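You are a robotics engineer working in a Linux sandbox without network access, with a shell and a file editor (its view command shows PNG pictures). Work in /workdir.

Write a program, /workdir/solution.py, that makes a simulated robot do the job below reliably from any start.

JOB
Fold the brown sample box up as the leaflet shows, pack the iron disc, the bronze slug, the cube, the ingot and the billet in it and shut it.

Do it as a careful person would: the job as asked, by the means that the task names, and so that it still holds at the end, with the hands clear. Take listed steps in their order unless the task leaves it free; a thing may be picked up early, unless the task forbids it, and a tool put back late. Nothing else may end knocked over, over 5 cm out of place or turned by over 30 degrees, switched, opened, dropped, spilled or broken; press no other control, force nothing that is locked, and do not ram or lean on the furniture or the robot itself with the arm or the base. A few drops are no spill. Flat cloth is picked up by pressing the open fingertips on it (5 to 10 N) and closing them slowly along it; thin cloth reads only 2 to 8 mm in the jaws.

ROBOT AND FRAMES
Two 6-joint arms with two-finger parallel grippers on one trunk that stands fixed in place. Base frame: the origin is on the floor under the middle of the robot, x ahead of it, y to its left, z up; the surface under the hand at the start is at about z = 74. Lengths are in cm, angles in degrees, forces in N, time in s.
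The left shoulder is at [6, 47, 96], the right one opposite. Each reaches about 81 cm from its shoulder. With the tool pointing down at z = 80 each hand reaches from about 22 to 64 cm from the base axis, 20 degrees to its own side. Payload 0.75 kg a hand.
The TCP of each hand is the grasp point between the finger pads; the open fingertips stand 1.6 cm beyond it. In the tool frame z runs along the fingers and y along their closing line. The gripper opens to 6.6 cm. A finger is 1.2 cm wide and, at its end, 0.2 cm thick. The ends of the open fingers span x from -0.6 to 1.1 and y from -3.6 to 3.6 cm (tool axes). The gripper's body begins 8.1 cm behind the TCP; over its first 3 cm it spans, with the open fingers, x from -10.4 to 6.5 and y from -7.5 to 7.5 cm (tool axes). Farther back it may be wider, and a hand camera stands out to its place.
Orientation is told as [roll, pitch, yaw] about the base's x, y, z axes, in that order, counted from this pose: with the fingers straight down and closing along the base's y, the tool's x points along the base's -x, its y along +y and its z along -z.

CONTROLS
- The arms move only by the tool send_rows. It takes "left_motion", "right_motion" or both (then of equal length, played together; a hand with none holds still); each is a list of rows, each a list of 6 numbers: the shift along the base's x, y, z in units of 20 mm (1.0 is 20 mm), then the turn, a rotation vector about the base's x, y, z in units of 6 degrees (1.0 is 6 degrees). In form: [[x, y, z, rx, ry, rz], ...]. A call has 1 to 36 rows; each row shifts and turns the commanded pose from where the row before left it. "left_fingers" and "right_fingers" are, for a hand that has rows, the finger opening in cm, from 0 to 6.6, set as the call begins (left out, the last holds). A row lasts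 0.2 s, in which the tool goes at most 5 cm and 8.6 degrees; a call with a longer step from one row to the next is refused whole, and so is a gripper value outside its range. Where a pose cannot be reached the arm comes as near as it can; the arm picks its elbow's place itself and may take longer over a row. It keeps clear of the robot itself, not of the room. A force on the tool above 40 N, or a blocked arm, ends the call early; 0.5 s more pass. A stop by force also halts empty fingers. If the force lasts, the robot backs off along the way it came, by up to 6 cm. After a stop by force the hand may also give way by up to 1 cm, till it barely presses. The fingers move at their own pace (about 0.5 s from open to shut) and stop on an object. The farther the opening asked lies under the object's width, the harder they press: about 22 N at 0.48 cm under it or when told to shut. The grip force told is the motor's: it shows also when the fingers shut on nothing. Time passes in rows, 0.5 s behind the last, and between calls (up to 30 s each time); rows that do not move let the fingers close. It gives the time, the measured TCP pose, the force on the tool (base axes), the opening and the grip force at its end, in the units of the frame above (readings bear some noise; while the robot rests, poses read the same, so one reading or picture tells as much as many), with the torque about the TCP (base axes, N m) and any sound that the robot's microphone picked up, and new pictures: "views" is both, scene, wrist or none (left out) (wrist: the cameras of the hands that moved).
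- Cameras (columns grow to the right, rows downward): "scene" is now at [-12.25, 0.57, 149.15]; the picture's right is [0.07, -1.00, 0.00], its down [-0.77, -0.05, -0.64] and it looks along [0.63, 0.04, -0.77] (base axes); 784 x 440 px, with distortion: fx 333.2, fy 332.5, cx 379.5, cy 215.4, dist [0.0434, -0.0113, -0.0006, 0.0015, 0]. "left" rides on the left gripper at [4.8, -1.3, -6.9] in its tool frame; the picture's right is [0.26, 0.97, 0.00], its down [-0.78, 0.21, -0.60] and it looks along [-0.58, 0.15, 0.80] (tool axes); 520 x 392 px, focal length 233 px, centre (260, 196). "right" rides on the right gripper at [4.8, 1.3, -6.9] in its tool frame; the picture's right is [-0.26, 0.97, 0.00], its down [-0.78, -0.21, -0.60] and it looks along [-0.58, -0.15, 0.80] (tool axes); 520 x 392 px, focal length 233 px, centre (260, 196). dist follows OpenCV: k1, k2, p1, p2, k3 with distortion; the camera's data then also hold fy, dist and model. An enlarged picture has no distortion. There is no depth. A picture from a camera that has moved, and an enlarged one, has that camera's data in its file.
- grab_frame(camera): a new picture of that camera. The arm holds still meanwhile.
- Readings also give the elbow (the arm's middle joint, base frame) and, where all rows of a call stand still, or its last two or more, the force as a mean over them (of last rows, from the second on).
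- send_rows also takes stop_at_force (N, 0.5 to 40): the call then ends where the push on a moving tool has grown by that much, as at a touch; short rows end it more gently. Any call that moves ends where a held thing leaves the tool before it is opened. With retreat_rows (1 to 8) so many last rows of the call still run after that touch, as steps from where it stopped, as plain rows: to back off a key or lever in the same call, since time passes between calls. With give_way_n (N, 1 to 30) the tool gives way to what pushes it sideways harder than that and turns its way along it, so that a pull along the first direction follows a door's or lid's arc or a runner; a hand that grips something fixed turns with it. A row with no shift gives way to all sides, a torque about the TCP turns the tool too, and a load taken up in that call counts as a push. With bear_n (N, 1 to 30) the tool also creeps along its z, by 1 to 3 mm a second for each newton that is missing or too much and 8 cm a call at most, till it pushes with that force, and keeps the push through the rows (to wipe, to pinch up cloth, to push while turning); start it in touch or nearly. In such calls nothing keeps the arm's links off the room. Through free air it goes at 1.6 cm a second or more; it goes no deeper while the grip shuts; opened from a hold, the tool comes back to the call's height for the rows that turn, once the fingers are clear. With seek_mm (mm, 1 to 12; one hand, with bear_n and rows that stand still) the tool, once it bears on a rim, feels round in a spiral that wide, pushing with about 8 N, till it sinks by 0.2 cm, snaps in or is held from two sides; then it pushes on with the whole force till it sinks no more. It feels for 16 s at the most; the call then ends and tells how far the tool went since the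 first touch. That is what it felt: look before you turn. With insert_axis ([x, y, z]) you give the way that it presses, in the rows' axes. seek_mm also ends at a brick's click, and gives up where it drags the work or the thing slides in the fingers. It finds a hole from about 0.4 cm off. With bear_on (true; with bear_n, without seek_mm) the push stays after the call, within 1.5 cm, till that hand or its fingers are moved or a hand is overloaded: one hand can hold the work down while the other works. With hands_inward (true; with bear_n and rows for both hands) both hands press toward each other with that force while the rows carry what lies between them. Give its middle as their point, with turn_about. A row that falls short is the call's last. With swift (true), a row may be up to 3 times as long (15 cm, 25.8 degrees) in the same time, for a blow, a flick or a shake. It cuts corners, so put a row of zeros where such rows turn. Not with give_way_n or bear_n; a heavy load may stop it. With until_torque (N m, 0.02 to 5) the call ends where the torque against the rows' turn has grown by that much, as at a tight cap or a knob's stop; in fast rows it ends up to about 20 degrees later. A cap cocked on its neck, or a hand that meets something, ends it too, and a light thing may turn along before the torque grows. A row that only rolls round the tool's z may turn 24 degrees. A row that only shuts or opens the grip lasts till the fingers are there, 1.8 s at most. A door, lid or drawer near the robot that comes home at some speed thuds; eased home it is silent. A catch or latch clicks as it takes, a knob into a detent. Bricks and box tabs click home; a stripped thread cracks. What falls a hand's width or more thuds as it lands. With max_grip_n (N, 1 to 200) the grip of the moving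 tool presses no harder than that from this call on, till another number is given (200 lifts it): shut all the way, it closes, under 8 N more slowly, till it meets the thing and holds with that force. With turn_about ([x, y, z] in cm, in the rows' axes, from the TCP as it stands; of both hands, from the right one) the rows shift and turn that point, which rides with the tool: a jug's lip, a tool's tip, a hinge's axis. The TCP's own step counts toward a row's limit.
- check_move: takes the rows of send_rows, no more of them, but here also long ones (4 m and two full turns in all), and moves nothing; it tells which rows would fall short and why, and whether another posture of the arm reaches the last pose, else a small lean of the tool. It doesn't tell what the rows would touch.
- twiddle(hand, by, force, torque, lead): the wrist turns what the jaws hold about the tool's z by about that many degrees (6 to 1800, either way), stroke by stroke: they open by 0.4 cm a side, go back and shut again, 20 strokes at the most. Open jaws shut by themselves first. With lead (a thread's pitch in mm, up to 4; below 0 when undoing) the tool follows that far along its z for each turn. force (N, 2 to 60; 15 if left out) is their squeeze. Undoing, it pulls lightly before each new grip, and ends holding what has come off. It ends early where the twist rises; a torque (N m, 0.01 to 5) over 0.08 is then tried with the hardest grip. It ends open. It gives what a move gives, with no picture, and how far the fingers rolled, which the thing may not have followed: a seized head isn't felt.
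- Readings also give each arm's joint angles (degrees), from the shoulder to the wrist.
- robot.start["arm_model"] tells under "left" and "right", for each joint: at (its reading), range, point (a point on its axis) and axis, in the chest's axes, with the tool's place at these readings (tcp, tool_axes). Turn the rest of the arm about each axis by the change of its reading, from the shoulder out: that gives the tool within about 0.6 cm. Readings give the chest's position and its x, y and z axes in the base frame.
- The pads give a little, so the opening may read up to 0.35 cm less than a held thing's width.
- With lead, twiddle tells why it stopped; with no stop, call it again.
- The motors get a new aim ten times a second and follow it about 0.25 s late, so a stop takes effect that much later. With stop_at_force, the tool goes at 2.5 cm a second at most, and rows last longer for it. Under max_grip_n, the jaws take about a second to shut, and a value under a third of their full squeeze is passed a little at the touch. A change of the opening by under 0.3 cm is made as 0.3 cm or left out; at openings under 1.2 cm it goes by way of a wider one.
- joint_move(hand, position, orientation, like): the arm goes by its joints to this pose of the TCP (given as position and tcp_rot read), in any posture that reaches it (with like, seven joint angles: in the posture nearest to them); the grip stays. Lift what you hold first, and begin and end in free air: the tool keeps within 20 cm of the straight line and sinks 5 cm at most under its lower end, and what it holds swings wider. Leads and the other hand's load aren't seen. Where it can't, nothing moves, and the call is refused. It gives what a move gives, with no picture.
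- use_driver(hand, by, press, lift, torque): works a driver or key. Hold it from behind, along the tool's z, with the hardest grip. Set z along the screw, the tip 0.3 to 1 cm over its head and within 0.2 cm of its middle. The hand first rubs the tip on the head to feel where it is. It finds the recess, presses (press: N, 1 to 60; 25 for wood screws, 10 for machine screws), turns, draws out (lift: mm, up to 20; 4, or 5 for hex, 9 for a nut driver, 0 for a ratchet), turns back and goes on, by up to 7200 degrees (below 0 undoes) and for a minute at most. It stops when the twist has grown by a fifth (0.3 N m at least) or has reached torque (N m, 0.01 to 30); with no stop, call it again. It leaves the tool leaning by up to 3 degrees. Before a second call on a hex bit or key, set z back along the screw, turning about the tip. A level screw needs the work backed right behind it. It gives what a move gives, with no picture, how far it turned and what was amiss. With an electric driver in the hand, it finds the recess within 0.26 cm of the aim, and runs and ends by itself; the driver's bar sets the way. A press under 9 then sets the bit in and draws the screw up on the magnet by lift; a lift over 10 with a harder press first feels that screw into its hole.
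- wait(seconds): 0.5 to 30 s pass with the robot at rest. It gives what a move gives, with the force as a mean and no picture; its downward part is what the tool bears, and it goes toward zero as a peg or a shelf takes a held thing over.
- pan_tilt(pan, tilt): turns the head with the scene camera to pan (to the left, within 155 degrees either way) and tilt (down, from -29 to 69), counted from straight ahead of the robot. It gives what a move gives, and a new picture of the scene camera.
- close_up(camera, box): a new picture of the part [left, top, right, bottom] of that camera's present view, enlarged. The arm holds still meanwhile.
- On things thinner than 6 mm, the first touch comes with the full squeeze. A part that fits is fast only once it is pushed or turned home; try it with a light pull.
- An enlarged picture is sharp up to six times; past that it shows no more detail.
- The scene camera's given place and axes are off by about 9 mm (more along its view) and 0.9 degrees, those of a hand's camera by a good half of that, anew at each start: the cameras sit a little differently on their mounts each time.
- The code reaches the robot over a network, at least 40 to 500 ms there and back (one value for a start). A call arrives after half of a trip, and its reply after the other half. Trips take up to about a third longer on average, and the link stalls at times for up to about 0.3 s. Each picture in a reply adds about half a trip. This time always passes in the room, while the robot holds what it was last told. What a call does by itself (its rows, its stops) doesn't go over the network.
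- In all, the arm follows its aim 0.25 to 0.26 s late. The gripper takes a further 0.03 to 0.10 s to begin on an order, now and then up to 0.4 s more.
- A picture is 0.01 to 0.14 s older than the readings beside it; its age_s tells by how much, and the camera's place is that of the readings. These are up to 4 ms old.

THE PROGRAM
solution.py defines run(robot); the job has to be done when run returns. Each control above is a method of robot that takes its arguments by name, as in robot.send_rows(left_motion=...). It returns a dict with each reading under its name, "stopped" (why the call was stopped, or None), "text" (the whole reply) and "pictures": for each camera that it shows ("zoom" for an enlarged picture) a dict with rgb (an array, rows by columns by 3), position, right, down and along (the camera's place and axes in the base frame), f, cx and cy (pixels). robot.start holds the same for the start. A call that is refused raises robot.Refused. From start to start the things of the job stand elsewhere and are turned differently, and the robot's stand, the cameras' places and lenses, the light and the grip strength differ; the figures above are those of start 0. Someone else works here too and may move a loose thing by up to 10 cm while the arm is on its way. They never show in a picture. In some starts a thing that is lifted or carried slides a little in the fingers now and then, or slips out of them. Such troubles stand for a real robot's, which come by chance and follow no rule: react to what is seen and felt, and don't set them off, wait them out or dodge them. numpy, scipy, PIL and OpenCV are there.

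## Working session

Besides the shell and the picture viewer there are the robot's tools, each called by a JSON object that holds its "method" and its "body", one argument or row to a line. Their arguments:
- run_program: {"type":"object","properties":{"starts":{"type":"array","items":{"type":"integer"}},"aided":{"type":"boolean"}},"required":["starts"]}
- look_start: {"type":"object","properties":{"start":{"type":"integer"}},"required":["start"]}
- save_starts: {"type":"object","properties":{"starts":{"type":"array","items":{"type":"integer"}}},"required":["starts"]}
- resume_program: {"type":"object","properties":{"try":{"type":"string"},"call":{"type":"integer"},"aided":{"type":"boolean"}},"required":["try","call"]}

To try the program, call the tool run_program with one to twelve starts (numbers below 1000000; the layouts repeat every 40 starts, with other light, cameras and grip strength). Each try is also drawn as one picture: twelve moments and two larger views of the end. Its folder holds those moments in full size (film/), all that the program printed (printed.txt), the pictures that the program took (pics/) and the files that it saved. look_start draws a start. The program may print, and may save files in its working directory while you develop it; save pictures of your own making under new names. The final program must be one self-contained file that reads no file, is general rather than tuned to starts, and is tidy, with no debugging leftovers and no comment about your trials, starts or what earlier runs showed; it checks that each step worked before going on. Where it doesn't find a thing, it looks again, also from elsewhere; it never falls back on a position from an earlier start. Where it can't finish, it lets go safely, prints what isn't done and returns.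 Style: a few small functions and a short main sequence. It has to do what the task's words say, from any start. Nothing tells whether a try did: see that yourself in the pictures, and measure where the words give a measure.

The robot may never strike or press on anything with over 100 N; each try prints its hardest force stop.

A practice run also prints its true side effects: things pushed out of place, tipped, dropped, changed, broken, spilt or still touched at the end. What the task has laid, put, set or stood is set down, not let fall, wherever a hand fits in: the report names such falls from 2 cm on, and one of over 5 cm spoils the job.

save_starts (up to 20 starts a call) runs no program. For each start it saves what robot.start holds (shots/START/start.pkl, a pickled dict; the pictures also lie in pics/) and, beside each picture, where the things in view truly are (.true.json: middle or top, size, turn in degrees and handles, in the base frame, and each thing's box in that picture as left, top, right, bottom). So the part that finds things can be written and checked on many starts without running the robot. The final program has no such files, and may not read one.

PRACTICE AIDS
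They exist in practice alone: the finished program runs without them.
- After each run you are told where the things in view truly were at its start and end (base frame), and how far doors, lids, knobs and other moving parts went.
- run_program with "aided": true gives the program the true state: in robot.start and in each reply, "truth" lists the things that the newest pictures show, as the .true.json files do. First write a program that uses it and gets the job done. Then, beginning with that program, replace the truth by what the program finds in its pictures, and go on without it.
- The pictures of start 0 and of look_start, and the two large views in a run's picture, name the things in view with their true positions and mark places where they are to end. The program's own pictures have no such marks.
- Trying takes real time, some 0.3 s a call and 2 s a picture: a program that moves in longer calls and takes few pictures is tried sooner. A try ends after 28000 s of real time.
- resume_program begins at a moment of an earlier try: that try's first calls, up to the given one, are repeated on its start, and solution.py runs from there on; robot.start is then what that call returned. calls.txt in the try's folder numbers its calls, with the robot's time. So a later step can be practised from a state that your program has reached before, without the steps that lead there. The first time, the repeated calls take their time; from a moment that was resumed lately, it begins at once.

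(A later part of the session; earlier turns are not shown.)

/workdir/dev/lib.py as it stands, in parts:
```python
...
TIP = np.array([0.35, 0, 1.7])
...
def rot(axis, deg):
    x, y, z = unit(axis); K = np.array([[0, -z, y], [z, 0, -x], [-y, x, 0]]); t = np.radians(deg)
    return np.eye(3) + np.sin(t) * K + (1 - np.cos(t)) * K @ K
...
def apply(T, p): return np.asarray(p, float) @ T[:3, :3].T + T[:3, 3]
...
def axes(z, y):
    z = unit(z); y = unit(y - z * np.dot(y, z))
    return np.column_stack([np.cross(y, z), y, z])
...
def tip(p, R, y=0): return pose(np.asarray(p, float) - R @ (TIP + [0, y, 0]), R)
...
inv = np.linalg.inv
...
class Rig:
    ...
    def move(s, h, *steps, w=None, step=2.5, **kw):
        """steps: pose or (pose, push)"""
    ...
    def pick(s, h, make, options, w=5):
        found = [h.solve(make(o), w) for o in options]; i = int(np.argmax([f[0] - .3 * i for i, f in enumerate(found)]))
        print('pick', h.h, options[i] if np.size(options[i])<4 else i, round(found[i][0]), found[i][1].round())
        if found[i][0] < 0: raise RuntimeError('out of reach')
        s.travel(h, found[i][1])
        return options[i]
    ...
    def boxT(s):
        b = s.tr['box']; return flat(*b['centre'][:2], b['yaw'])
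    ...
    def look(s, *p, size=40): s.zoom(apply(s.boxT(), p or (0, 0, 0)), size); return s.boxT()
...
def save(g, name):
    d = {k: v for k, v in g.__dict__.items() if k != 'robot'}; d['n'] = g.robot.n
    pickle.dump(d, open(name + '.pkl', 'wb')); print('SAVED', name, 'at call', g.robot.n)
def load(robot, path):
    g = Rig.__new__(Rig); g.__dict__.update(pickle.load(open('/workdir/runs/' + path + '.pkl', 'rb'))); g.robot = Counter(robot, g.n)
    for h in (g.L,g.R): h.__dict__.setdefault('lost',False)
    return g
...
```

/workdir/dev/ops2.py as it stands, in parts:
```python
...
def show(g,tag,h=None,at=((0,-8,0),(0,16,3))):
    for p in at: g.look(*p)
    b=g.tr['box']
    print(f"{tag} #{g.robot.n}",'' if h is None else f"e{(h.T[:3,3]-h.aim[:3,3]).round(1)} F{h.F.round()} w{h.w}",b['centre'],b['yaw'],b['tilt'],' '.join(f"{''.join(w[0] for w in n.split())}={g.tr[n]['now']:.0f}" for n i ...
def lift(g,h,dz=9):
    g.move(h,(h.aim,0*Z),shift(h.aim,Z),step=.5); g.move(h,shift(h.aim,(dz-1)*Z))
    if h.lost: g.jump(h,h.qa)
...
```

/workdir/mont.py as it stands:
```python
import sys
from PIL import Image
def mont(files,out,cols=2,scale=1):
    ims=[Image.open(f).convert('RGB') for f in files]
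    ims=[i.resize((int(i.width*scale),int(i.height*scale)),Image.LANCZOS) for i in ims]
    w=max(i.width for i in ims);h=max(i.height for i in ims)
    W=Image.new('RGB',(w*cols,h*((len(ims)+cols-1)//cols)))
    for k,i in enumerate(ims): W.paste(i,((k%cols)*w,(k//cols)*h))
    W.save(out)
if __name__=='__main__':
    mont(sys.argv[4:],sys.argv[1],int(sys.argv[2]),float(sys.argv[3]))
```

{"method": "resume_program", "body": {
  "try": "065_start0",
  "call": 179,
  "aided": true
}}

```text
start 0: the program ran to its end; ended at 306 s after 30 calls; force stops 0; side effects: samples tray was pushed out of place; sample box is still touched; sample box right side is still touched; picture: runs/066_start0/film.png
truly, at the start (base frame, cm): brown sample box middle [40.3, -19.9, 74.1], turned -179.0 degrees; iron disc middle [47.8, 10.4, 75.9], turned -101.0 degrees; brown sample box inside top [40.3, -20.1, 74.3], turned -179.0 degrees; bronze slug middle [43.4, 18.3, 75.9], turned -94.0 degrees; cube middle [39.4, 10.2, 76.0], turned -87.0 degrees; ingot middle [35.0, 18.1, 75.9], turned -80.0 degrees; billet middle [31.0, 10.0, 75.9], turned -73.0 degrees; round robin board middle [39.2, 14.2, 74.5], turned -89.0 degrees; brown sample box inner wall middle [40.1, -4.4, 74.1], turned to 0.0 degrees (shut 90.0, open 0.0); brown sample box right side middle [28.9, -20.1, 74.1], turned to 0.0 degrees (shut 90.0, open 0.0); brown sample box right front ear middle [28.7, -9.4, 74.1], turned to -0.0 degrees (shut 90.0, open 0.0); brown sample box wall top middle [40.1, -6.9, 74.1], turned to -0.0 degrees (shut 90.0, open 0.0); brown sample box front wall middle [40.1, -9.5, 74.1], turned to -0.0 degrees (shut 90.0, open 0.0); brown sample box right back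 ear middle [29.0, -30.5, 74.1], turned to 0.0 degrees (shut 90.0, open 0.0); brown sample box back wall middle [40.4, -30.4, 74.1], turned to -0.0 degrees (shut 90.0, open 0.0); brown sample box left side middle [51.7, -19.8, 74.1], turned to 0.0 degrees (shut 90.0, open 0.0)
truly, at the end (base frame, cm): brown sample box middle [41.5, -6.3, 74.1], turned -177.0 degrees; iron disc middle [49.9, 23.7, 75.9], turned -97.0 degrees; brown sample box inside top [41.5, -6.5, 74.3], turned -177.0 degrees; bronze slug middle [45.0, 31.3, 75.9], turned -90.0 degrees; cube middle [41.6, 22.9, 76.0], turned -82.0 degrees; ingot middle [36.5, 31.4, 75.9], turned -76.0 degrees; billet middle [33.2, 22.1, 75.9], turned -68.0 degrees; brown sample box right back ear middle [32.4, -17.1, 76.4], turned to -8.9 degrees (shut 90.0, open 0.0); brown sample box right side middle [32.3, -6.8, 76.4], turned to 90.4 degrees (shut 90.0, open 0.0); brown sample box inner wall middle [41.1, 2.8, 79.6], turned to 35.7 degrees (shut 90.0, open 0.0); brown sample box back wall middle [41.9, -16.8, 74.2], turned to 0.0 degrees (shut 90.0, open 0.0); brown sample box wall top middle [41.0, 4.6, 77.9], turned to 55.9 degrees (shut 90.0, open 0.0); brown sample box front wall middle [41.0, 3.3, 75.9], turned to 49.9 degrees (shut 90.0, open 0.0); brown sample box left front ear middle [47.6, 2.1, 76.7], turned to 82.6 degrees (shut 90.0, open 0.0); brown sample box right front ear middle [34.8, 1.3, 76.4], turned to 87.5 degrees (shut 90.0, open 0.0); brown sample box right lid wing middle [32.0, -27.4, 74.2], turned to 0.1 degrees (shut 90.0, open 0.0)
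truly, parts that move: brown sample box inner wall turns from 90 (shut) to 0 (open) degrees: 0 at the start, 0 to 65.8 on the way, 35.7 at the end; brown sample box right side turns from 90 (shut) to 0 (open) degrees: 0 at the start, 0 to 90.5 on the way, 90.4 at the end; brown sample box right front ear turns from 90 (shut) to 0 (open) degrees: -0 at the start, -12.4 to 128.6 on the way, 87.5 at the end; brown sample box wall top turns from 90 (shut) to 0 (open) degrees: -0 at the start, -0 to 98.2 on the way, 55.9 at the end; brown sample box front wall turns from 90 (shut) to 0 (open) degrees: -0 at the start, -0 to 90.7 on the way, 49.9 at the end; brown sample box right back ear turns from 90 (shut) to 0 (open) degrees: 0 at the start, -12.4 to 0 on the way, -8.9 at the end; brown sample box back wall turns from 90 (shut) to 0 (open) degrees: -0 at the start, -1.4 to 2.3 on the way, 0 at the end; brown sample box left side turns from 90 (shut) to 0 (open) degrees: 0 at the start, 0 to 90.3 on the way, 89.9 at the end
pick left 1 8 [-34.  28. 101. -40.  40.  -7.]
up #184 e[0.3 0.3 0.2] F[-3.  7.  3.] w0.0 [41.6, -6.7, 74.1] -179.0 0 fw=66 wt=10 iw=9 rs=89 rfe=88 rbe=-9 ls=79 lfe=82 lbe=-10
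(0, 7.8, 18) #186 e[ 0.3  0.3 -0.1] F[-3.  5.  1.] w5.02 [41.6, -6.7, 74.1] -179.0 0 fw=84 wt=7 iw=6 rs=89 rfe=89 rbe=-9 ls=79 lfe=88 lbe=-10
(-1.6, 7.3, 15) #188 e[0.2 0.3 0.1] F[-5. 10.  5.] w4.94 [41.6, -6.7, 74.1] -179.0 0 fw=91 wt=16 iw=12 rs=90 rfe=90 rbe=-9 ls=77 lfe=93 lbe=-10
(-2.6, 6.3, 12) #190 e[0.2 0.5 0.1] F[-2.  6.  8.] w5.02 [41.6, -6.7, 74.1] -179.0 0 fw=91 wt=39 iw=13 rs=90 rfe=90 rbe=-9 ls=78 lfe=97 lbe=-10
(-3.0, 4.8, 8) #192 e[0.2 0.4 0. ] F[-1.  4.  7.] w5.09 [41.6, -6.7, 74.1] -179.0 0 fw=88 wt=79 iw=12 rs=90 rfe=90 rbe=-9 ls=87 lfe=95 lbe=-10
(-2.9, 3.4, 5) #194 e[0.1 0.3 0.3] F[-3.  7. 10.] w5.02 [41.6, -6.7, 74.1] -179.0 0 fw=87 wt=98 iw=15 rs=90 rfe=90 rbe=-9 ls=90 lfe=90 lbe=-10
(-2.8, 2.2, 3) #196 e[-0.3  0.   0.1] F[-3.  3.  6.] w5.09 [41.6, -6.7, 74.1] -179.0 0 fw=88 wt=98 iw=41 rs=90 rfe=90 rbe=-9 ls=90 lfe=90 lbe=-10
(-2.8, 1.2, 0) #198 e[-0.4  0.1 -0.3] F[-4.  4.  5.] w5.09 [41.6, -6.7, 74.1] -179.0 0 fw=88 wt=98 iw=55 rs=90 rfe=90 rbe=-9 ls=90 lfe=90 lbe=-10
shut #200 e[-0.6 -0.1 -0.3] F[-5.  4.  3.] w3.57 [41.6, -6.5, 74.1] -178.0 0 fw=89 wt=97 iw=61 rs=90 rfe=90 rbe=-9 ls=90 lfe=90 lbe=-10

shut #202 e[-0.8 -0.4 -0.2] F[-2. -1.  5.] w2.32 [41.5, -6.3, 74.1] -177.0 0 fw=89 wt=97 iw=62 rs=90 rfe=90 rbe=-9 ls=90 lfe=90 lbe=-10

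shut #204 e[-0.8 -0.4 -0.2] F[ 4. -9. 11.] w2.17 [41.5, -6.3, 74.1] -177.0 0 fw=89 wt=94 iw=66 rs=90 rfe=90 rbe=-9 ls=90 lfe=90 lbe=-10

free #209  [41.5, -6.3, 74.1] -177.0 0 fw=50 wt=56 iw=36 rs=90 rfe=88 rbe=-9 ls=90 lfe=83 lbe=-10
SAVED rolled at call 209
```

```bash
cd /workdir
cat >> dev/ops2.py <<'E'
def roll_over(g,h):
    B=g.look()
    def P(k,u,z,t,w=0): return B@tip((0,-8.16-u,z),rot(X,t)@axes(-Z,-k*Y),-k*w/2)
    way=[(10.6,1.4,30),(9,1.5,30),(7.9,3.6,30),(6,5.8,30),(3.2,7.2,25),(2.2,7.3,20)]
    k=g.pick(h,lambda k:[P(k,10.6,8,30)]+[P(k,*w) for w in way]+[P(k,-2.8,1.2,0,5)],[1,-1]); g.move(h,P(k,10.6,3,30),w=0)
    g.move(h,*[P(k,*w) for w in way],step=.7)
    g.move(h,*[(P(k,*w,5),-3*Z*(w[1]<7)) for w in [(0,7.8,18),(-1.6,7.3,15),(-2.6,6.3,12),(-3.0,4.8,8),(-2.9,3.4,5),(-2.8,2.2,3),(-2.8,1.4,0)]],w=5,step=.5); show(g,'down',h,[(0,-8,0)])
    return lambda u,z,t:P(k,u,z,t)
E
cat > solution.py <<'E'
import sys; sys.path.insert(0,'/workdir/dev')
from ops2 import *
def run(robot):
    g=load(robot,'065_start0/brace'); R=g.R; h=L=g.L
    P=roll_over(g,L); save(g,'down')
    g.move(h,(P(-.9,1.4,0),0*Z),P(-.9,1.4,0),w=2.6); show(g,'a',h,[(0,-8,0)])
    for u,z,t in ((-.8,1.5,0),(-.8,1.7,5),(-.7,1.7,10),(-.6,1.7,15),(-.4,1.6,7),(-.4,1.4,0)):
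        g.move(h,*[P(u,z,t)]*3,w=0,step=.3); show(g,str((u,z,t)),h,[(0,-8,0)]); print(h.grip,[l for l in g.r['text'].split('\n') if 'lick' in l or 'ound' in l])
    g.move(h,h.aim,h.aim,w=4); lift(g,h); show(g,'free'); save(g,'rolled')
E
```

```text
(no output)
```

{"method": "resume_program", "body": {
  "try": "065_start0",
  "call": 179,
  "aided": true
}}

```text
start 0: the program crashed; ended at 291 s after 7 calls; force stops 0; side effects: samples tray was pushed out of place; sample box is still touched; sample box front is still touched; sample box inner is still touched; sample box right side is still touched; picture: runs/067_start0/film.png
truly, at the start (base frame, cm): brown sample box middle [40.3, -19.9, 74.1], turned -179.0 degrees; iron disc middle [47.8, 10.4, 75.9], turned -101.0 degrees; brown sample box inside top [40.3, -20.1, 74.3], turned -179.0 degrees; bronze slug middle [43.4, 18.3, 75.9], turned -94.0 degrees; cube middle [39.4, 10.2, 76.0], turned -87.0 degrees; ingot middle [35.0, 18.1, 75.9], turned -80.0 degrees; billet middle [31.0, 10.0, 75.9], turned -73.0 degrees; round robin board middle [39.2, 14.2, 74.5], turned -89.0 degrees; brown sample box inner wall middle [40.1, -4.4, 74.1], turned to 0.0 degrees (shut 90.0, open 0.0); brown sample box right side middle [28.9, -20.1, 74.1], turned to 0.0 degrees (shut 90.0, open 0.0); brown sample box right front ear middle [28.7, -9.4, 74.1], turned to -0.0 degrees (shut 90.0, open 0.0); brown sample box wall top middle [40.1, -6.9, 74.1], turned to -0.0 degrees (shut 90.0, open 0.0); brown sample box front wall middle [40.1, -9.5, 74.1], turned to -0.0 degrees (shut 90.0, open 0.0); brown sample box right back ear middle [29.0, -30.5, 74.1], turned to 0.0 degrees (shut 90.0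, open 0.0); brown sample box back wall middle [40.4, -30.4, 74.1], turned to -0.0 degrees (shut 90.0, open 0.0); brown sample box left side middle [51.7, -19.8, 74.1], turned to 0.0 degrees (shut 90.0, open 0.0)
truly, at the end (base frame, cm): brown sample box middle [41.8, -6.5, 74.1], turned -178.0 degrees; iron disc middle [49.9, 23.7, 75.9], turned -97.0 degrees; brown sample box inside top [41.8, -6.7, 74.3], turned -178.0 degrees; cube middle [41.6, 22.9, 76.0], turned -82.0 degrees; ingot middle [36.5, 31.4, 75.9], turned -76.0 degrees; billet middle [33.2, 22.1, 75.9], turned -68.0 degrees; brown sample box inner wall middle [41.6, 0.0, 76.6], turned to 55.6 degrees (shut 90.0, open 0.0); brown sample box front wall middle [41.5, 1.7, 76.4], turned to 88.4 degrees (shut 90.0, open 0.0); brown sample box wall top middle [41.5, 1.4, 78.6], turned to 96.9 degrees (shut 90.0, open 0.0); brown sample box right back ear middle [32.5, -17.1, 76.4], turned to -8.9 degrees (shut 90.0, open 0.0); brown sample box right side middle [32.6, -6.8, 76.4], turned to 90.3 degrees (shut 90.0, open 0.0); brown sample box left front ear middle [47.8, 1.5, 76.4], turned to 89.5 degrees (shut 90.0, open 0.0); brown sample box right front ear middle [35.3, 1.2, 76.4], turned to 89.5 degrees (shut 90.0, open 0.0); brown sample box back wall middle [42.0, -16.9, 74.1], turned to 0.0 degrees (shut 90.0, open 0.0); brown sample box left side middle [50.9, -6.2, 76.4], turned to 90.1 degrees (shut 90.0, open 0.0); brown sample box right lid wing middle [31.9, -27.4, 74.2], turned to 0.1 degrees (shut 90.0, open 0.0)
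truly, parts that move: brown sample box inner wall turns from 90 (shut) to 0 (open) degrees: 0 at the start, 0 to 55.6 on the way, 55.6 at the end; brown sample box right side turns from 90 (shut) to 0 (open) degrees: 0 at the start, 0 to 90.3 on the way, 90.3 at the end; brown sample box right front ear turns from 90 (shut) to 0 (open) degrees: -0 at the start, -0 to 89.5 on the way, 89.5 at the end; brown sample box wall top turns from 90 (shut) to 0 (open) degrees: -0 at the start, -0 to 97.6 on the way, 96.9 at the end; brown sample box front wall turns from 90 (shut) to 0 (open) degrees: -0 at the start, -0 to 88.4 on the way, 88.4 at the end; brown sample box right back ear turns from 90 (shut) to 0 (open) degrees: 0 at the start, -9 to 0 on the way, -8.9 at the end; brown sample box back wall turns from 90 (shut) to 0 (open) degrees: -0 at the start, -0 to -0 on the way, 0 at the end; brown sample box left side turns from 90 (shut) to 0 (open) degrees: 0 at the start, 0 to 90.1 on the way, 90.1 at the end
pick left 1 8 [-34.  28. 101. -40.  40.  -7.]
down #185 e[-0.4  0.1 -0.2] F[-4.  4.  4.] w5.09 [41.6, -6.7, 74.1] -179.0 0 fw=88 wt=98 iw=54 rs=90 rfe=90 rbe=-9 ls=90 lfe=90 lbe=-10
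SAVED down at call 185
Traceback (most recent call last):
  File "solution.py", line 6, in run
    g.move(h,(P(-.9,1.4,0),0*Z),P(-.9,1.4,0),w=2.6); show(g,'a',h,[(0,-8,0)])
    ~~~~~~^^^^^^^^^^^^^^^^^^^^^^^^^^^^^^^^^^^^^^^^^
  File "/workdir/dev/lib.py", line 121, in move
    for i in range(0, len(rows), 36): s.took(s.robot.send_rows(**{h.h + '_motion': rows[i:i + 36]}, **kw), h)
                                      ~~~~~~^^^^^^^^^^^^^^^^^^^^^^^^^^^^^^^^^^^^^^^^^^^^^^^^^^^^^^^^^^^^^^^^^
  File "/workdir/dev/lib.py", line 112, in took
    raise RuntimeError('STOP ' + r['stopped'][:200])
RuntimeError: STOP stopped in row 2 (left hand): the held thing left the tool; the commanded pose is now the measured one
```

```bash
cd /workdir; cat > solution.py <<'E'
import sys; sys.path.insert(0,'/workdir/dev')
from ops2 import *
def run(robot):
    g=load(robot,'067_start0/down'); R=g.R; h=L=g.L; B=g.boxT(); k=1
    def P(u,z,t,w=0): return B@tip((0,-8.16-u,z),rot(X,t)@axes(-Z,-k*Y),-k*w/2)
    g.move(h,(P(-.5,1.4,0),0*Z)); g.move(h,h.aim,h.aim,w=2.8); show(g,'a',h,[(0,-8,0)])
    g.move(h,P(-.9,1.4,0)); g.move(h,*[h.aim]*5,w=0); show(g,'b',h,[(0,-8,0)])
    for u,z,t in ((-.8,1.7,5),(-.7,1.7,10),(-.6,1.7,15),(-.4,1.6,7),(-.4,1.4,0)):
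        g.move(h,*[P(u,z,t)]*3,w=0,step=.3); show(g,str((u,z,t)),h,[(0,-8,0)]); print(h.grip,[l for l in g.r['text'].split('\n') if 'lick' in l or 'ound' in l])
    g.move(h,h.aim,h.aim,w=4); lift(g,h); show(g,'free'); save(g,'rolled')
E
```

```text
(no output)
```

{"method": "resume_program", "body": {
  "try": "067_start0",
  "call": 185,
  "aided": true
}}

```text
start 0: the program ran to its end; ended at 310 s after 21 calls; force stops 0; side effects: samples tray was pushed out of place; sample box is still touched; sample box right side is still touched; picture: runs/068_start0/film.png
truly, at the start (base frame, cm): brown sample box middle [40.3, -19.9, 74.1], turned -179.0 degrees; iron disc middle [47.8, 10.4, 75.9], turned -101.0 degrees; brown sample box inside top [40.3, -20.1, 74.3], turned -179.0 degrees; bronze slug middle [43.4, 18.3, 75.9], turned -94.0 degrees; cube middle [39.4, 10.2, 76.0], turned -87.0 degrees; ingot middle [35.0, 18.1, 75.9], turned -80.0 degrees; billet middle [31.0, 10.0, 75.9], turned -73.0 degrees; round robin board middle [39.2, 14.2, 74.5], turned -89.0 degrees; brown sample box inner wall middle [40.1, -4.4, 74.1], turned to 0.0 degrees (shut 90.0, open 0.0); brown sample box right side middle [28.9, -20.1, 74.1], turned to 0.0 degrees (shut 90.0, open 0.0); brown sample box right front ear middle [28.7, -9.4, 74.1], turned to -0.0 degrees (shut 90.0, open 0.0); brown sample box wall top middle [40.1, -6.9, 74.1], turned to -0.0 degrees (shut 90.0, open 0.0); brown sample box front wall middle [40.1, -9.5, 74.1], turned to -0.0 degrees (shut 90.0, open 0.0); brown sample box right back ear middle [29.0, -30.5, 74.1], turned to 0.0 degrees (shut 90.0, open 0.0); brown sample box back wall middle [40.4, -30.4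, 74.1], turned to -0.0 degrees (shut 90.0, open 0.0); brown sample box left side middle [51.7, -19.8, 74.1], turned to 0.0 degrees (shut 90.0, open 0.0)
truly, at the end (base frame, cm): brown sample box middle [41.7, -6.6, 74.1], turned -179.0 degrees; iron disc middle [49.9, 23.7, 75.9], turned -97.0 degrees; brown sample box inside top [41.7, -6.8, 74.3], turned -179.0 degrees; bronze slug middle [45.0, 31.3, 75.9], turned -90.0 degrees; cube middle [41.6, 22.9, 76.0], turned -82.0 degrees; ingot middle [36.5, 31.4, 75.9], turned -76.0 degrees; billet middle [33.2, 22.1, 75.9], turned -68.0 degrees; brown sample box right back ear middle [32.3, -17.1, 76.4], turned to -8.9 degrees (shut 90.0, open 0.0); brown sample box right side middle [32.6, -6.8, 76.4], turned to 90.3 degrees (shut 90.0, open 0.0); brown sample box inner wall middle [41.5, 2.5, 79.6], turned to 37.1 degrees (shut 90.0, open 0.0); brown sample box back wall middle [41.9, -17.1, 74.1], turned to 0.0 degrees (shut 90.0, open 0.0); brown sample box wall top middle [41.5, 4.3, 77.9], turned to 55.7 degrees (shut 90.0, open 0.0); brown sample box front wall middle [41.5, 3.0, 75.9], turned to 50.0 degrees (shut 90.0, open 0.0); brown sample box left front ear middle [48.1, 1.7, 76.7], turned to 82.6 degrees (shut 90.0, open 0.0); brown sample box right front ear middle [35.3, 1.2, 76.4], turned to 87.4 degrees (shut 90.0, open 0.0); brown sample box right lid wing middle [31.6, -27.4, 74.2], turned to 0.1 degrees (shut 90.0, open 0.0)
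truly, parts that move: brown sample box inner wall turns from 90 (shut) to 0 (open) degrees: 0 at the start, 0 to 65.5 on the way, 37.1 at the end; brown sample box right side turns from 90 (shut) to 0 (open) degrees: 0 at the start, 0 to 90.3 on the way, 90.3 at the end; brown sample box right front ear turns from 90 (shut) to 0 (open) degrees: -0 at the start, -0 to 89.5 on the way, 87.4 at the end; brown sample box wall top turns from 90 (shut) to 0 (open) degrees: -0 at the start, -0 to 97.6 on the way, 55.7 at the end; brown sample box front wall turns from 90 (shut) to 0 (open) degrees: -0 at the start, -0 to 88.6 on the way, 50 at the end; brown sample box right back ear turns from 90 (shut) to 0 (open) degrees: 0 at the start, -9 to 0 on the way, -8.9 at the end; brown sample box back wall turns from 90 (shut) to 0 (open) degrees: -0 at the start, -0 to -0 on the way, 0 at the end; brown sample box left side turns from 90 (shut) to 0 (open) degrees: 0 at the start, 0 to 90.1 on the way, 89.6 at the end
a #188 e[-0.3 -0.4  0.2] F[-3.  1.  3.] w2.81 [41.6, -6.6, 74.1] -179.0 0 fw=88 wt=97 iw=54 rs=90 rfe=90 rbe=-9 ls=90 lfe=90 lbe=-10
b #191 e[-0.1  0.   0.2] F[-2.  3.  7.] w2.01 [41.7, -6.7, 74.1] -179.0 0 fw=89 wt=96 iw=62 rs=90 rfe=90 rbe=-9 ls=90 lfe=90 lbe=-10
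(-0.8, 1.7, 5) #193 e[-0.1 -0.1 -0. ] F[  7. -11.  -2.] w1.9 [41.7, -6.7, 74.1] -179.0 0 fw=89 wt=95 iw=64 rs=90 rfe=90 rbe=-9 ls=90 lfe=90 lbe=-10
18.7 []
(-0.7, 1.7, 10) #195 e[-0.1 -0.1  0. ] F[ 6. -8. -2.] w1.86 [41.7, -6.7, 74.1] -179.0 0 fw=89 wt=95 iw=64 rs=90 rfe=90 rbe=-9 ls=90 lfe=90 lbe=-10
18.2 []
(-0.6, 1.7, 15) #197 e[-0.  -0.2  0.1] F[ 6. -9. -2.] w1.82 [41.7, -6.7, 74.1] -179.0 0 fw=89 wt=94 iw=65 rs=90 rfe=90 rbe=-9 ls=90 lfe=90 lbe=-10
16.6 []
(-0.4, 1.6, 7) #199 e[-0.1 -0.3  0.3] F[-5.  5.  3.] w1.79 [41.7, -6.6, 74.1] -179.0 0 fw=89 wt=94 iw=65 rs=90 rfe=90 rbe=-9 ls=90 lfe=90 lbe=-10
15.6 []
(-0.4, 1.4, 0) #201 e[-0.2 -0.3  0.6] F[-8.  9.  6.] w1.79 [41.7, -6.6, 74.1] -179.0 0 fw=89 wt=94 iw=66 rs=90 rfe=90 rbe=-9 ls=90 lfe=90 lbe=-10
16.4 []
free #206  [41.7, -6.6, 74.1] -179.0 0 fw=50 wt=56 iw=37 rs=90 rfe=87 rbe=-9 ls=90 lfe=83 lbe=-10
SAVED rolled at call 206
```

```bash
cd /workdir; ls runs/068_start0/pics/*.png | tail -12; python3 mont.py pics/m.png 2 1 $(ls runs/068_start0/pics/*zoom.png | tail -4 | head -3)
```

```text
runs/068_start0/pics/223_zoom.png
runs/068_start0/pics/227_zoom.png
runs/068_start0/pics/230_zoom.png
runs/068_start0/pics/232_zoom.png
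runs/068_start0/pics/234_zoom.png
runs/068_start0/pics/236_zoom.png
runs/068_start0/pics/238_zoom.png
runs/068_start0/pics/240_zoom.png
runs/068_start0/pics/245_zoom.png
runs/068_start0/pics/246_zoom.png
```

View /workdir/pics/m.png

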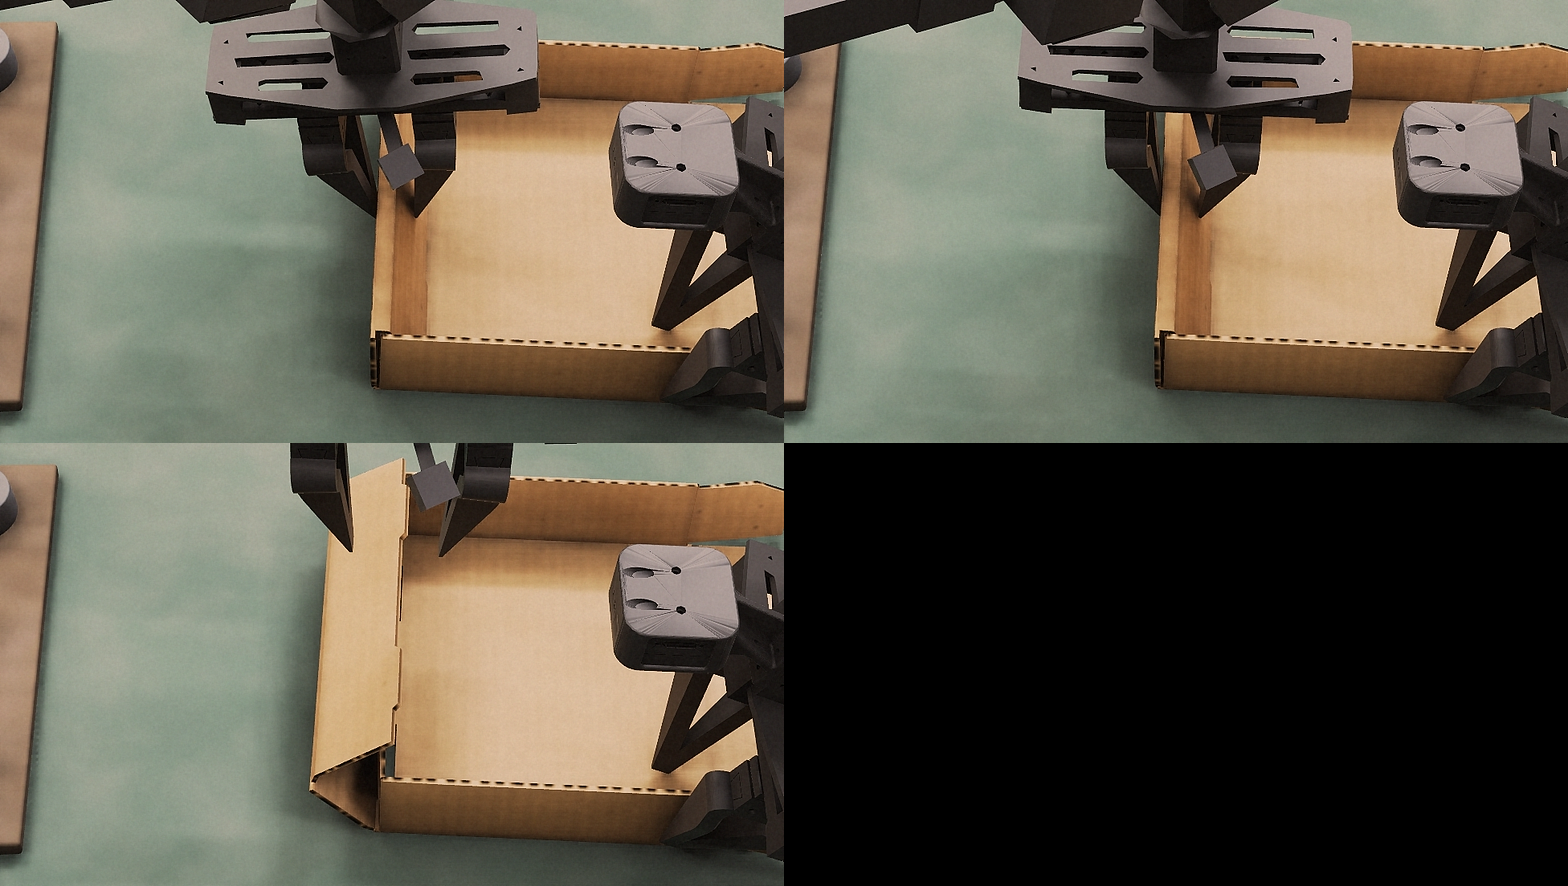

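```bash
cd /workdir; cat > solution.py <<'E'
import sys; sys.path.insert(0,'/workdir/dev')
from ops2 import *
def run(robot):
    g=load(robot,'067_start0/down'); R=g.R; h=L=g.L; B=g.boxT(); k=1
    def P(u,z,t,w=0): return B@tip((0,-8.16-u,z),rot(X,t)@axes(-Z,-k*Y),-k*w/2)
    def say(t): show(g,t,h,[(0,-8,0)]); print(h.grip,apply(inv(B)@h.T,TIP),[l for l in g.r['text'].split('\n') if 'lick' in l or 'ound' in l])
    g.move(h,(P(-.5,.3,0),-2*Z),step=.4); say('floor')
    g.move(h,(P(-.9,.35,0),0*Z)); g.move(h,*[h.aim]*5,w=0); say('b')
    g.robot.wait(seconds=3); say('w')
    for u,z,t in ((-.6,.5,0),(-.4,.6,8),(-.4,.6,0)):
        g.move(h,*[P(u,z,t)]*3,step=.3); say(str((u,z,t)))
    g.move(h,h.aim,h.aim,w=4); lift(g,h); show(g,'free'); save(g,'rolled')
E
```

```text
(no output)
```

{"method": "resume_program", "body": {
  "try": "067_start0",
  "call": 185,
  "aided": true
}}

```text
start 0: the program crashed; ended at 310 s after 16 calls; force stops 0; side effects: samples tray was pushed out of place; sample box is still touched; sample box right side is still touched; picture: runs/069_start0/film.png
truly, at the start (base frame, cm): brown sample box middle [40.3, -19.9, 74.1], turned -179.0 degrees; iron disc middle [47.8, 10.4, 75.9], turned -101.0 degrees; brown sample box inside top [40.3, -20.1, 74.3], turned -179.0 degrees; bronze slug middle [43.4, 18.3, 75.9], turned -94.0 degrees; cube middle [39.4, 10.2, 76.0], turned -87.0 degrees; ingot middle [35.0, 18.1, 75.9], turned -80.0 degrees; billet middle [31.0, 10.0, 75.9], turned -73.0 degrees; round robin board middle [39.2, 14.2, 74.5], turned -89.0 degrees; brown sample box inner wall middle [40.1, -4.4, 74.1], turned to 0.0 degrees (shut 90.0, open 0.0); brown sample box right side middle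 [28.9, -20.1, 74.1], turned to 0.0 degrees (shut 90.0, open 0.0); brown sample box right front ear middle [28.7, -9.4, 74.1], turned to -0.0 degrees (shut 90.0, open 0.0); brown sample box wall top middle [40.1, -6.9, 74.1], turned to -0.0 degrees (shut 90.0, open 0.0); brown sample box front wall middle [40.1, -9.5, 74.1], turned to -0.0 degrees (shut 90.0, open 0.0); brown sample box right back ear middle [29.0, -30.5, 74.1], turned to 0.0 degrees (shut 90.0, open 0.0); brown sample box back wall middle [40.4, -30.4, 74.1], turned to -0.0 degrees (shut 90.0, open 0.0); brown sample box left side middle [51.7, -19.8, 74.1], turned to 0.0 degrees (shut 90.0, open 0.0)
truly, at the end (base frame, cm): brown sample box middle [41.8, -6.1, 74.2], turned -177.0 degrees; iron disc middle [49.9, 23.7, 75.9], turned -97.0 degrees; brown sample box inside top [41.8, -6.3, 74.3], turned -177.0 degrees; cube middle [41.6, 22.9, 76.0], turned -82.0 degrees; ingot middle [36.5, 31.4, 75.9], turned -76.0 degrees; billet middle [33.2, 22.1, 75.9], turned -68.0 degrees; brown sample box inner wall middle [41.3, 3.2, 79.5], turned to 54.0 degrees (shut 90.0, open 0.0); brown sample box right back ear middle [32.6, -17.0, 76.4], turned to -10.0 degrees (shut 90.0, open 0.0); brown sample box wall top middle [41.2, 5.0, 77.9], turned to 42.3 degrees (shut 90.0, open 0.0); brown sample box front wall middle [41.2, 3.5, 75.8], turned to 48.4 degrees (shut 90.0, open 0.0); brown sample box right side middle [32.5, -6.6, 76.4], turned to 87.2 degrees (shut 90.0, open 0.0); brown sample box right front ear middle [34.9, 1.6, 76.5], turned to 84.6 degrees (shut 90.0, open 0.0); brown sample box left front ear middle [47.9, 2.4, 76.7], turned to 82.1 degrees (shut 90.0, open 0.0); brown sample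 box back wall middle [42.3, -16.5, 74.2], turned to -0.0 degrees (shut 90.0, open 0.0); brown sample box left side middle [51.1, -5.6, 76.4], turned to 84.4 degrees (shut 90.0, open 0.0); brown sample box right lid wing middle [32.4, -27.3, 74.2], turned to 0.1 degrees (shut 90.0, open 0.0)
truly, parts that move: brown sample box inner wall turns from 90 (shut) to 0 (open) degrees: 0 at the start, 0 to 98.6 on the way, 54 at the end; brown sample box right side turns from 90 (shut) to 0 (open) degrees: 0 at the start, 0 to 90.2 on the way, 87.2 at the end; brown sample box right front ear turns from 90 (shut) to 0 (open) degrees: -0 at the start, -0 to 89.5 on the way, 84.6 at the end; brown sample box wall top turns from 90 (shut) to 0 (open) degrees: -0 at the start, -0 to 97.6 on the way, 42.3 at the end; brown sample box front wall turns from 90 (shut) to 0 (open) degrees: -0 at the start, -0 to 88.4 on the way, 48.4 at the end; brown sample box right back ear turns from 90 (shut) to 0 (open) degrees: 0 at the start, -10 to 0 on the way, -10 at the end; brown sample box back wall turns from 90 (shut) to 0 (open) degrees: -0 at the start, -0 to 1.8 on the way, -0 at the end; brown sample box left side turns from 90 (shut) to 0 (open) degrees: 0 at the start, 0 to 90.1 on the way, 84.4 at the end
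floor #187 e[-0.4 -0.1 -0.2] F[-3.  2.  3.] w5.09 [41.6, -6.7, 74.1] -179.0 0 fw=88 wt=97 iw=50 rs=90 rfe=90 rbe=-9 ls=90 lfe=90 lbe=-10
1.1 [ 0.43 -7.6   0.08] []
b #190 e[-0.5 -0.3 -0.3] F[-5.  4. -1.] w3.46 [41.5, -6.4, 74.2] -178.0 0 fw=85 wt=76 iw=63 rs=90 rfe=89 rbe=-9 ls=90 lfe=90 lbe=-10
21.7 [ 0.48 -6.94  0.08] []
w #192 e[-0.5 -0.3 -0.3] F[-5.  4. -1.] w3.46 [41.5, -6.4, 74.1] -178.0 0 fw=85 wt=75 iw=64 rs=90 rfe=89 rbe=-9 ls=90 lfe=90 lbe=-10
21.7 [ 0.48 -6.94  0.08] []
(-0.6, 0.5, 0) #194 e[-0.6 -0.4 -0.4] F[  8. -16.  -5.] w3.15 [41.5, -6.3, 74.1] -177.0 0 fw=85 wt=59 iw=84 rs=90 rfe=89 rbe=-9 ls=90 lfe=90 lbe=-10
20.1 [ 0.57 -7.14  0.1 ] []
(-0.4, 0.6, 8) #196 e[-0.8 -0.6 -0.6] F[  7. -16.  -7.] w3.12 [41.3, -6.1, 74.3] -176.0 1 fw=86 wt=46 iw=99 rs=90 rfe=89 rbe=-9 ls=90 lfe=90 lbe=-10
18.6 [ 0.79 -7.21  0.04] []
(-0.4, 0.6, 0) #198 e[-0.6 -0.5 -0.1] F[-6.  2.  1.] w2.93 [41.4, -6.2, 74.4] -177.0 2 fw=86 wt=49 iw=98 bw=2 rs=90 rfe=89 rbe=-9 ls=90 lfe=90 lbe=-10
19.0 [ 0.66 -7.31  0.46] []
Traceback (most recent call last):
  File "solution.py", line 12, in run
    g.move(h,h.aim,h.aim,w=4); lift(g,h); show(g,'free'); save(g,'rolled')
                               ~~~~^^^^^
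  File "/workdir/dev/ops2.py", line 20, in lift
    g.move(h,(h.aim,0*Z),shift(h.aim,Z),step=.5); g.move(h,shift(h.aim,(dz-1)*Z))
                                                  ~~~~~~^^^^^^^^^^^^^^^^^^^^^^^^^
  File "/workdir/dev/lib.py", line 121, in move
    for i in range(0, len(rows), 36): s.took(s.robot.send_rows(**{h.h + '_motion': rows[i:i + 36]}, **kw), h)
                                      ~~~~~~^^^^^^^^^^^^^^^^^^^^^^^^^^^^^^^^^^^^^^^^^^^^^^^^^^^^^^^^^^^^^^^^^
  File "/workdir/dev/lib.py", line 112, in took
    raise RuntimeError('STOP ' + r['stopped'][:200])
RuntimeError: STOP stopped in row 4 (left hand): the held thing left the tool; the commanded pose is now the measured one
```

```bash
cd /workdir
cat > solution.py <<'E'
import sys; sys.path.insert(0,'/workdir/dev')
from ops2 import *
def run(robot):
    g=load(robot,'067_start0/down'); R=g.R; h=L=g.L; B=g.boxT(); k=1; out=-B[:3,1]
    def P(u,z,t,w=0): return B@tip((0,-8.16-u,z),rot(X,t)@axes(-Z,-k*Y),-k*w/2)
    def say(t): show(g,t,h,[(0,-8,0)]); print(h.grip,apply(inv(B)@h.T,TIP),[l for l in g.r['text'].split('\n') if 'lick' in l or 'ound' in l])
    g.move(h,(P(-.5,1.4,0),0*Z)); g.move(h,h.aim,h.aim,w=2.8)
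    g.move(h,P(-1.1,1.2,0),(P(-1.1,.2,0),-5*Z),step=.4); say('floor')
    g.move(h,(P(-1.1,.3,0),0*Z)); g.move(h,*[h.aim]*5,w=0); say('b')
    for u,z,t,f in ((-.9,.3,0,5),(-.6,.4,0,10),(-.4,.4,0,14)):
        g.move(h,(P(u,z,t),f*out),P(u,z,t),P(u,z,t),step=.3); say(str((u,z,t)))
        if h.w<1.1: break
    g.move(h,(h.aim,0*Z)); g.move(h,h.aim,h.aim,w=5); lift(g,h); show(g,'free'); save(g,'rolled')
E
```

```text
(no output)
```

{"method": "resume_program", "body": {
  "try": "067_start0",
  "call": 185,
  "aided": true
}}

```text
start 0: the program ran to its end; ended at 306 s after 17 calls; force stops 0; side effects: samples tray was pushed out of place; sample box is still touched; sample box right side is still touched; picture: runs/070_start0/film.png
truly, at the start (base frame, cm): brown sample box middle [40.3, -19.9, 74.1], turned -179.0 degrees; iron disc middle [47.8, 10.4, 75.9], turned -101.0 degrees; brown sample box inside top [40.3, -20.1, 74.3], turned -179.0 degrees; bronze slug middle [43.4, 18.3, 75.9], turned -94.0 degrees; cube middle [39.4, 10.2, 76.0], turned -87.0 degrees; ingot middle [35.0, 18.1, 75.9], turned -80.0 degrees; billet middle [31.0, 10.0, 75.9], turned -73.0 degrees; round robin board middle [39.2, 14.2, 74.5], turned -89.0 degrees; brown sample box inner wall middle [40.1, -4.4, 74.1], turned to 0.0 degrees (shut 90.0, open 0.0); brown sample box right side middle [28.9, -20.1, 74.1], turned to 0.0 degrees (shut 90.0, open 0.0); brown sample box right front ear middle [28.7, -9.4, 74.1], turned to -0.0 degrees (shut 90.0, open 0.0); brown sample box wall top middle [40.1, -6.9, 74.1], turned to -0.0 degrees (shut 90.0, open 0.0); brown sample box front wall middle [40.1, -9.5, 74.1], turned to -0.0 degrees (shut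 90.0, open 0.0); brown sample box right back ear middle [29.0, -30.5, 74.1], turned to 0.0 degrees (shut 90.0, open 0.0); brown sample box back wall middle [40.4, -30.4, 74.1], turned to -0.0 degrees (shut 90.0, open 0.0); brown sample box left side middle [51.7, -19.8, 74.1], turned to 0.0 degrees (shut 90.0, open 0.0)
truly, at the end (base frame, cm): brown sample box middle [41.8, -6.7, 74.1], turned -179.0 degrees; iron disc middle [49.9, 23.7, 75.9], turned -97.0 degrees; brown sample box inside top [41.8, -6.9, 74.3], turned -179.0 degrees; bronze slug middle [45.0, 31.3, 75.9], turned -90.0 degrees; cube middle [41.6, 22.9, 76.0], turned -82.0 degrees; ingot middle [36.5, 31.4, 75.9], turned -76.0 degrees; billet middle [33.2, 22.1, 75.9], turned -68.0 degrees; brown sample box right back ear middle [32.3, -17.1, 76.4], turned to -8.9 degrees (shut 90.0, open 0.0); brown sample box right side middle [32.6, -6.8, 76.4], turned to 90.4 degrees (shut 90.0, open 0.0); brown sample box wall top middle [41.7, 1.2, 78.7], turned to 77.2 degrees (shut 90.0, open 0.0); brown sample box inner wall middle [41.7, 0.8, 76.6], turned to 101.7 degrees (shut 90.0, open 0.0); brown sample box back wall middle [41.9, -17.1, 74.2], turned to 0.0 degrees (shut 90.0, open 0.0); brown sample box front wall middle [41.7, 1.5, 76.4], turned to 89.5 degrees (shut 90.0, open 0.0); brown sample box right front ear middle [35.4, 1.1, 76.4], turned to 89.6 degrees (shut 90.0, open 0.0); brown sample box left side middle [51.0, -6.6, 76.4], turned to 88.5 degrees (shut 90.0, open 0.0); brown sample box right lid wing middle [31.6, -27.4, 74.2], turned to 0.1 degrees (shut 90.0, open 0.0)
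truly, parts that move: brown sample box inner wall turns from 90 (shut) to 0 (open) degrees: 0 at the start, 0 to 107.8 on the way, 101.7 at the end; brown sample box right side turns from 90 (shut) to 0 (open) degrees: 0 at the start, 0 to 90.4 on the way, 90.4 at the end; brown sample box right front ear turns from 90 (shut) to 0 (open) degrees: -0 at the start, -0 to 89.6 on the way, 89.6 at the end; brown sample box wall top turns from 90 (shut) to 0 (open) degrees: -0 at the start, -0 to 97.6 on the way, 77.2 at the end; brown sample box front wall turns from 90 (shut) to 0 (open) degrees: -0 at the start, -0 to 89.9 on the way, 89.5 at the end; brown sample box right back ear turns from 90 (shut) to 0 (open) degrees: 0 at the start, -8.9 to 0 on the way, -8.9 at the end; brown sample box back wall turns from 90 (shut) to 0 (open) degrees: -0 at the start, -0 to -0 on the way, 0 at the end; brown sample box left side turns from 90 (shut) to 0 (open) degrees: 0 at the start, 0 to 90.1 on the way, 88.5 at the end
floor #189 e[-0.2 -0.1 -0.1] F[ 4. -4. 12.] w2.77 [41.6, -6.6, 74.1] -179.0 0 fw=88 wt=97 iw=58 rs=90 rfe=90 rbe=-9 ls=90 lfe=90 lbe=-10
0.6 [ 0.24 -6.98  0.06] []
b #192 e[-0.2  0.2 -0.2] F[-5.  7.  2.] w1.94 [41.7, -6.7, 74.1] -179.0 0 fw=88 wt=82 iw=84 rs=90 rfe=90 rbe=-9 ls=90 lfe=90 lbe=-10
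22.7 [ 0.16 -7.3   0.07] []
(-0.9, 0.3, 0) #194 e[-0.1  0.3 -0.2] F[-0. -4. 12.] w1.33 [41.7, -6.7, 74.1] -179.0 0 fw=90 wt=70 iw=106 rs=90 rfe=90 rbe=-9 ls=89 lfe=90 lbe=-10
21.1 [ 0.15 -7.59  0.06] []
(-0.6, 0.4, 0) #196 e[-0.1  0.3 -0.3] F[-2. -9.  7.] w0.84 [41.7, -6.7, 74.1] -179.0 0 fw=90 wt=72 iw=108 rs=90 rfe=90 rbe=-9 ls=88 lfe=90 lbe=-10
22.0 [ 0.12 -7.88  0.06] []
free #202  [41.8, -6.7, 74.1] -179.0 0 fw=90 wt=77 iw=102 rs=90 rfe=90 rbe=-9 ls=88 lfe=90 lbe=-10
SAVED rolled at call 202
```

```bash
cd /workdir
grep -il "click" runs/070_start0/*.txt; tail -18 runs/070_start0/calls.txt | cut -c1-200 | head -5
cat > solution.py <<'E'
import sys; sys.path.insert(0,'/workdir/dev')
from ops2 import *
def run(robot):
    g=load(robot,'070_start0/rolled'); R=g.R; h=L=g.L; B=g.look(); k=1
    def P(u,z,t): return B@tip((0,-8.16-u,z),rot(X,t)@axes(-Z,-k*Y))
    def say(t): show(g,t,h,[(0,-8,0)]); print(h.grip,apply(inv(B)@h.T,TIP))
    g.move(h,P(-1.8,7,35),w=0); g.move(h,P(-1.8,4.0,35),step=.4); say('touch')
    for f in (5,10,15,20):
        g.move(h,(P(-1.8,3.8,35),-f*Z),P(-1.8,3.8,35),P(-1.8,3.8,35)); say(f)
    print(g.r['text'][:900]); print(list(g.r))
    lift(g,h); show(g,'free'); save(g,'pressed')
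E
```

```text
185 288.8 s close_up
186 289.7 s send_rows
187 291.0 s send_rows
188 292.7 s send_rows
189 292.8 s close_up
```

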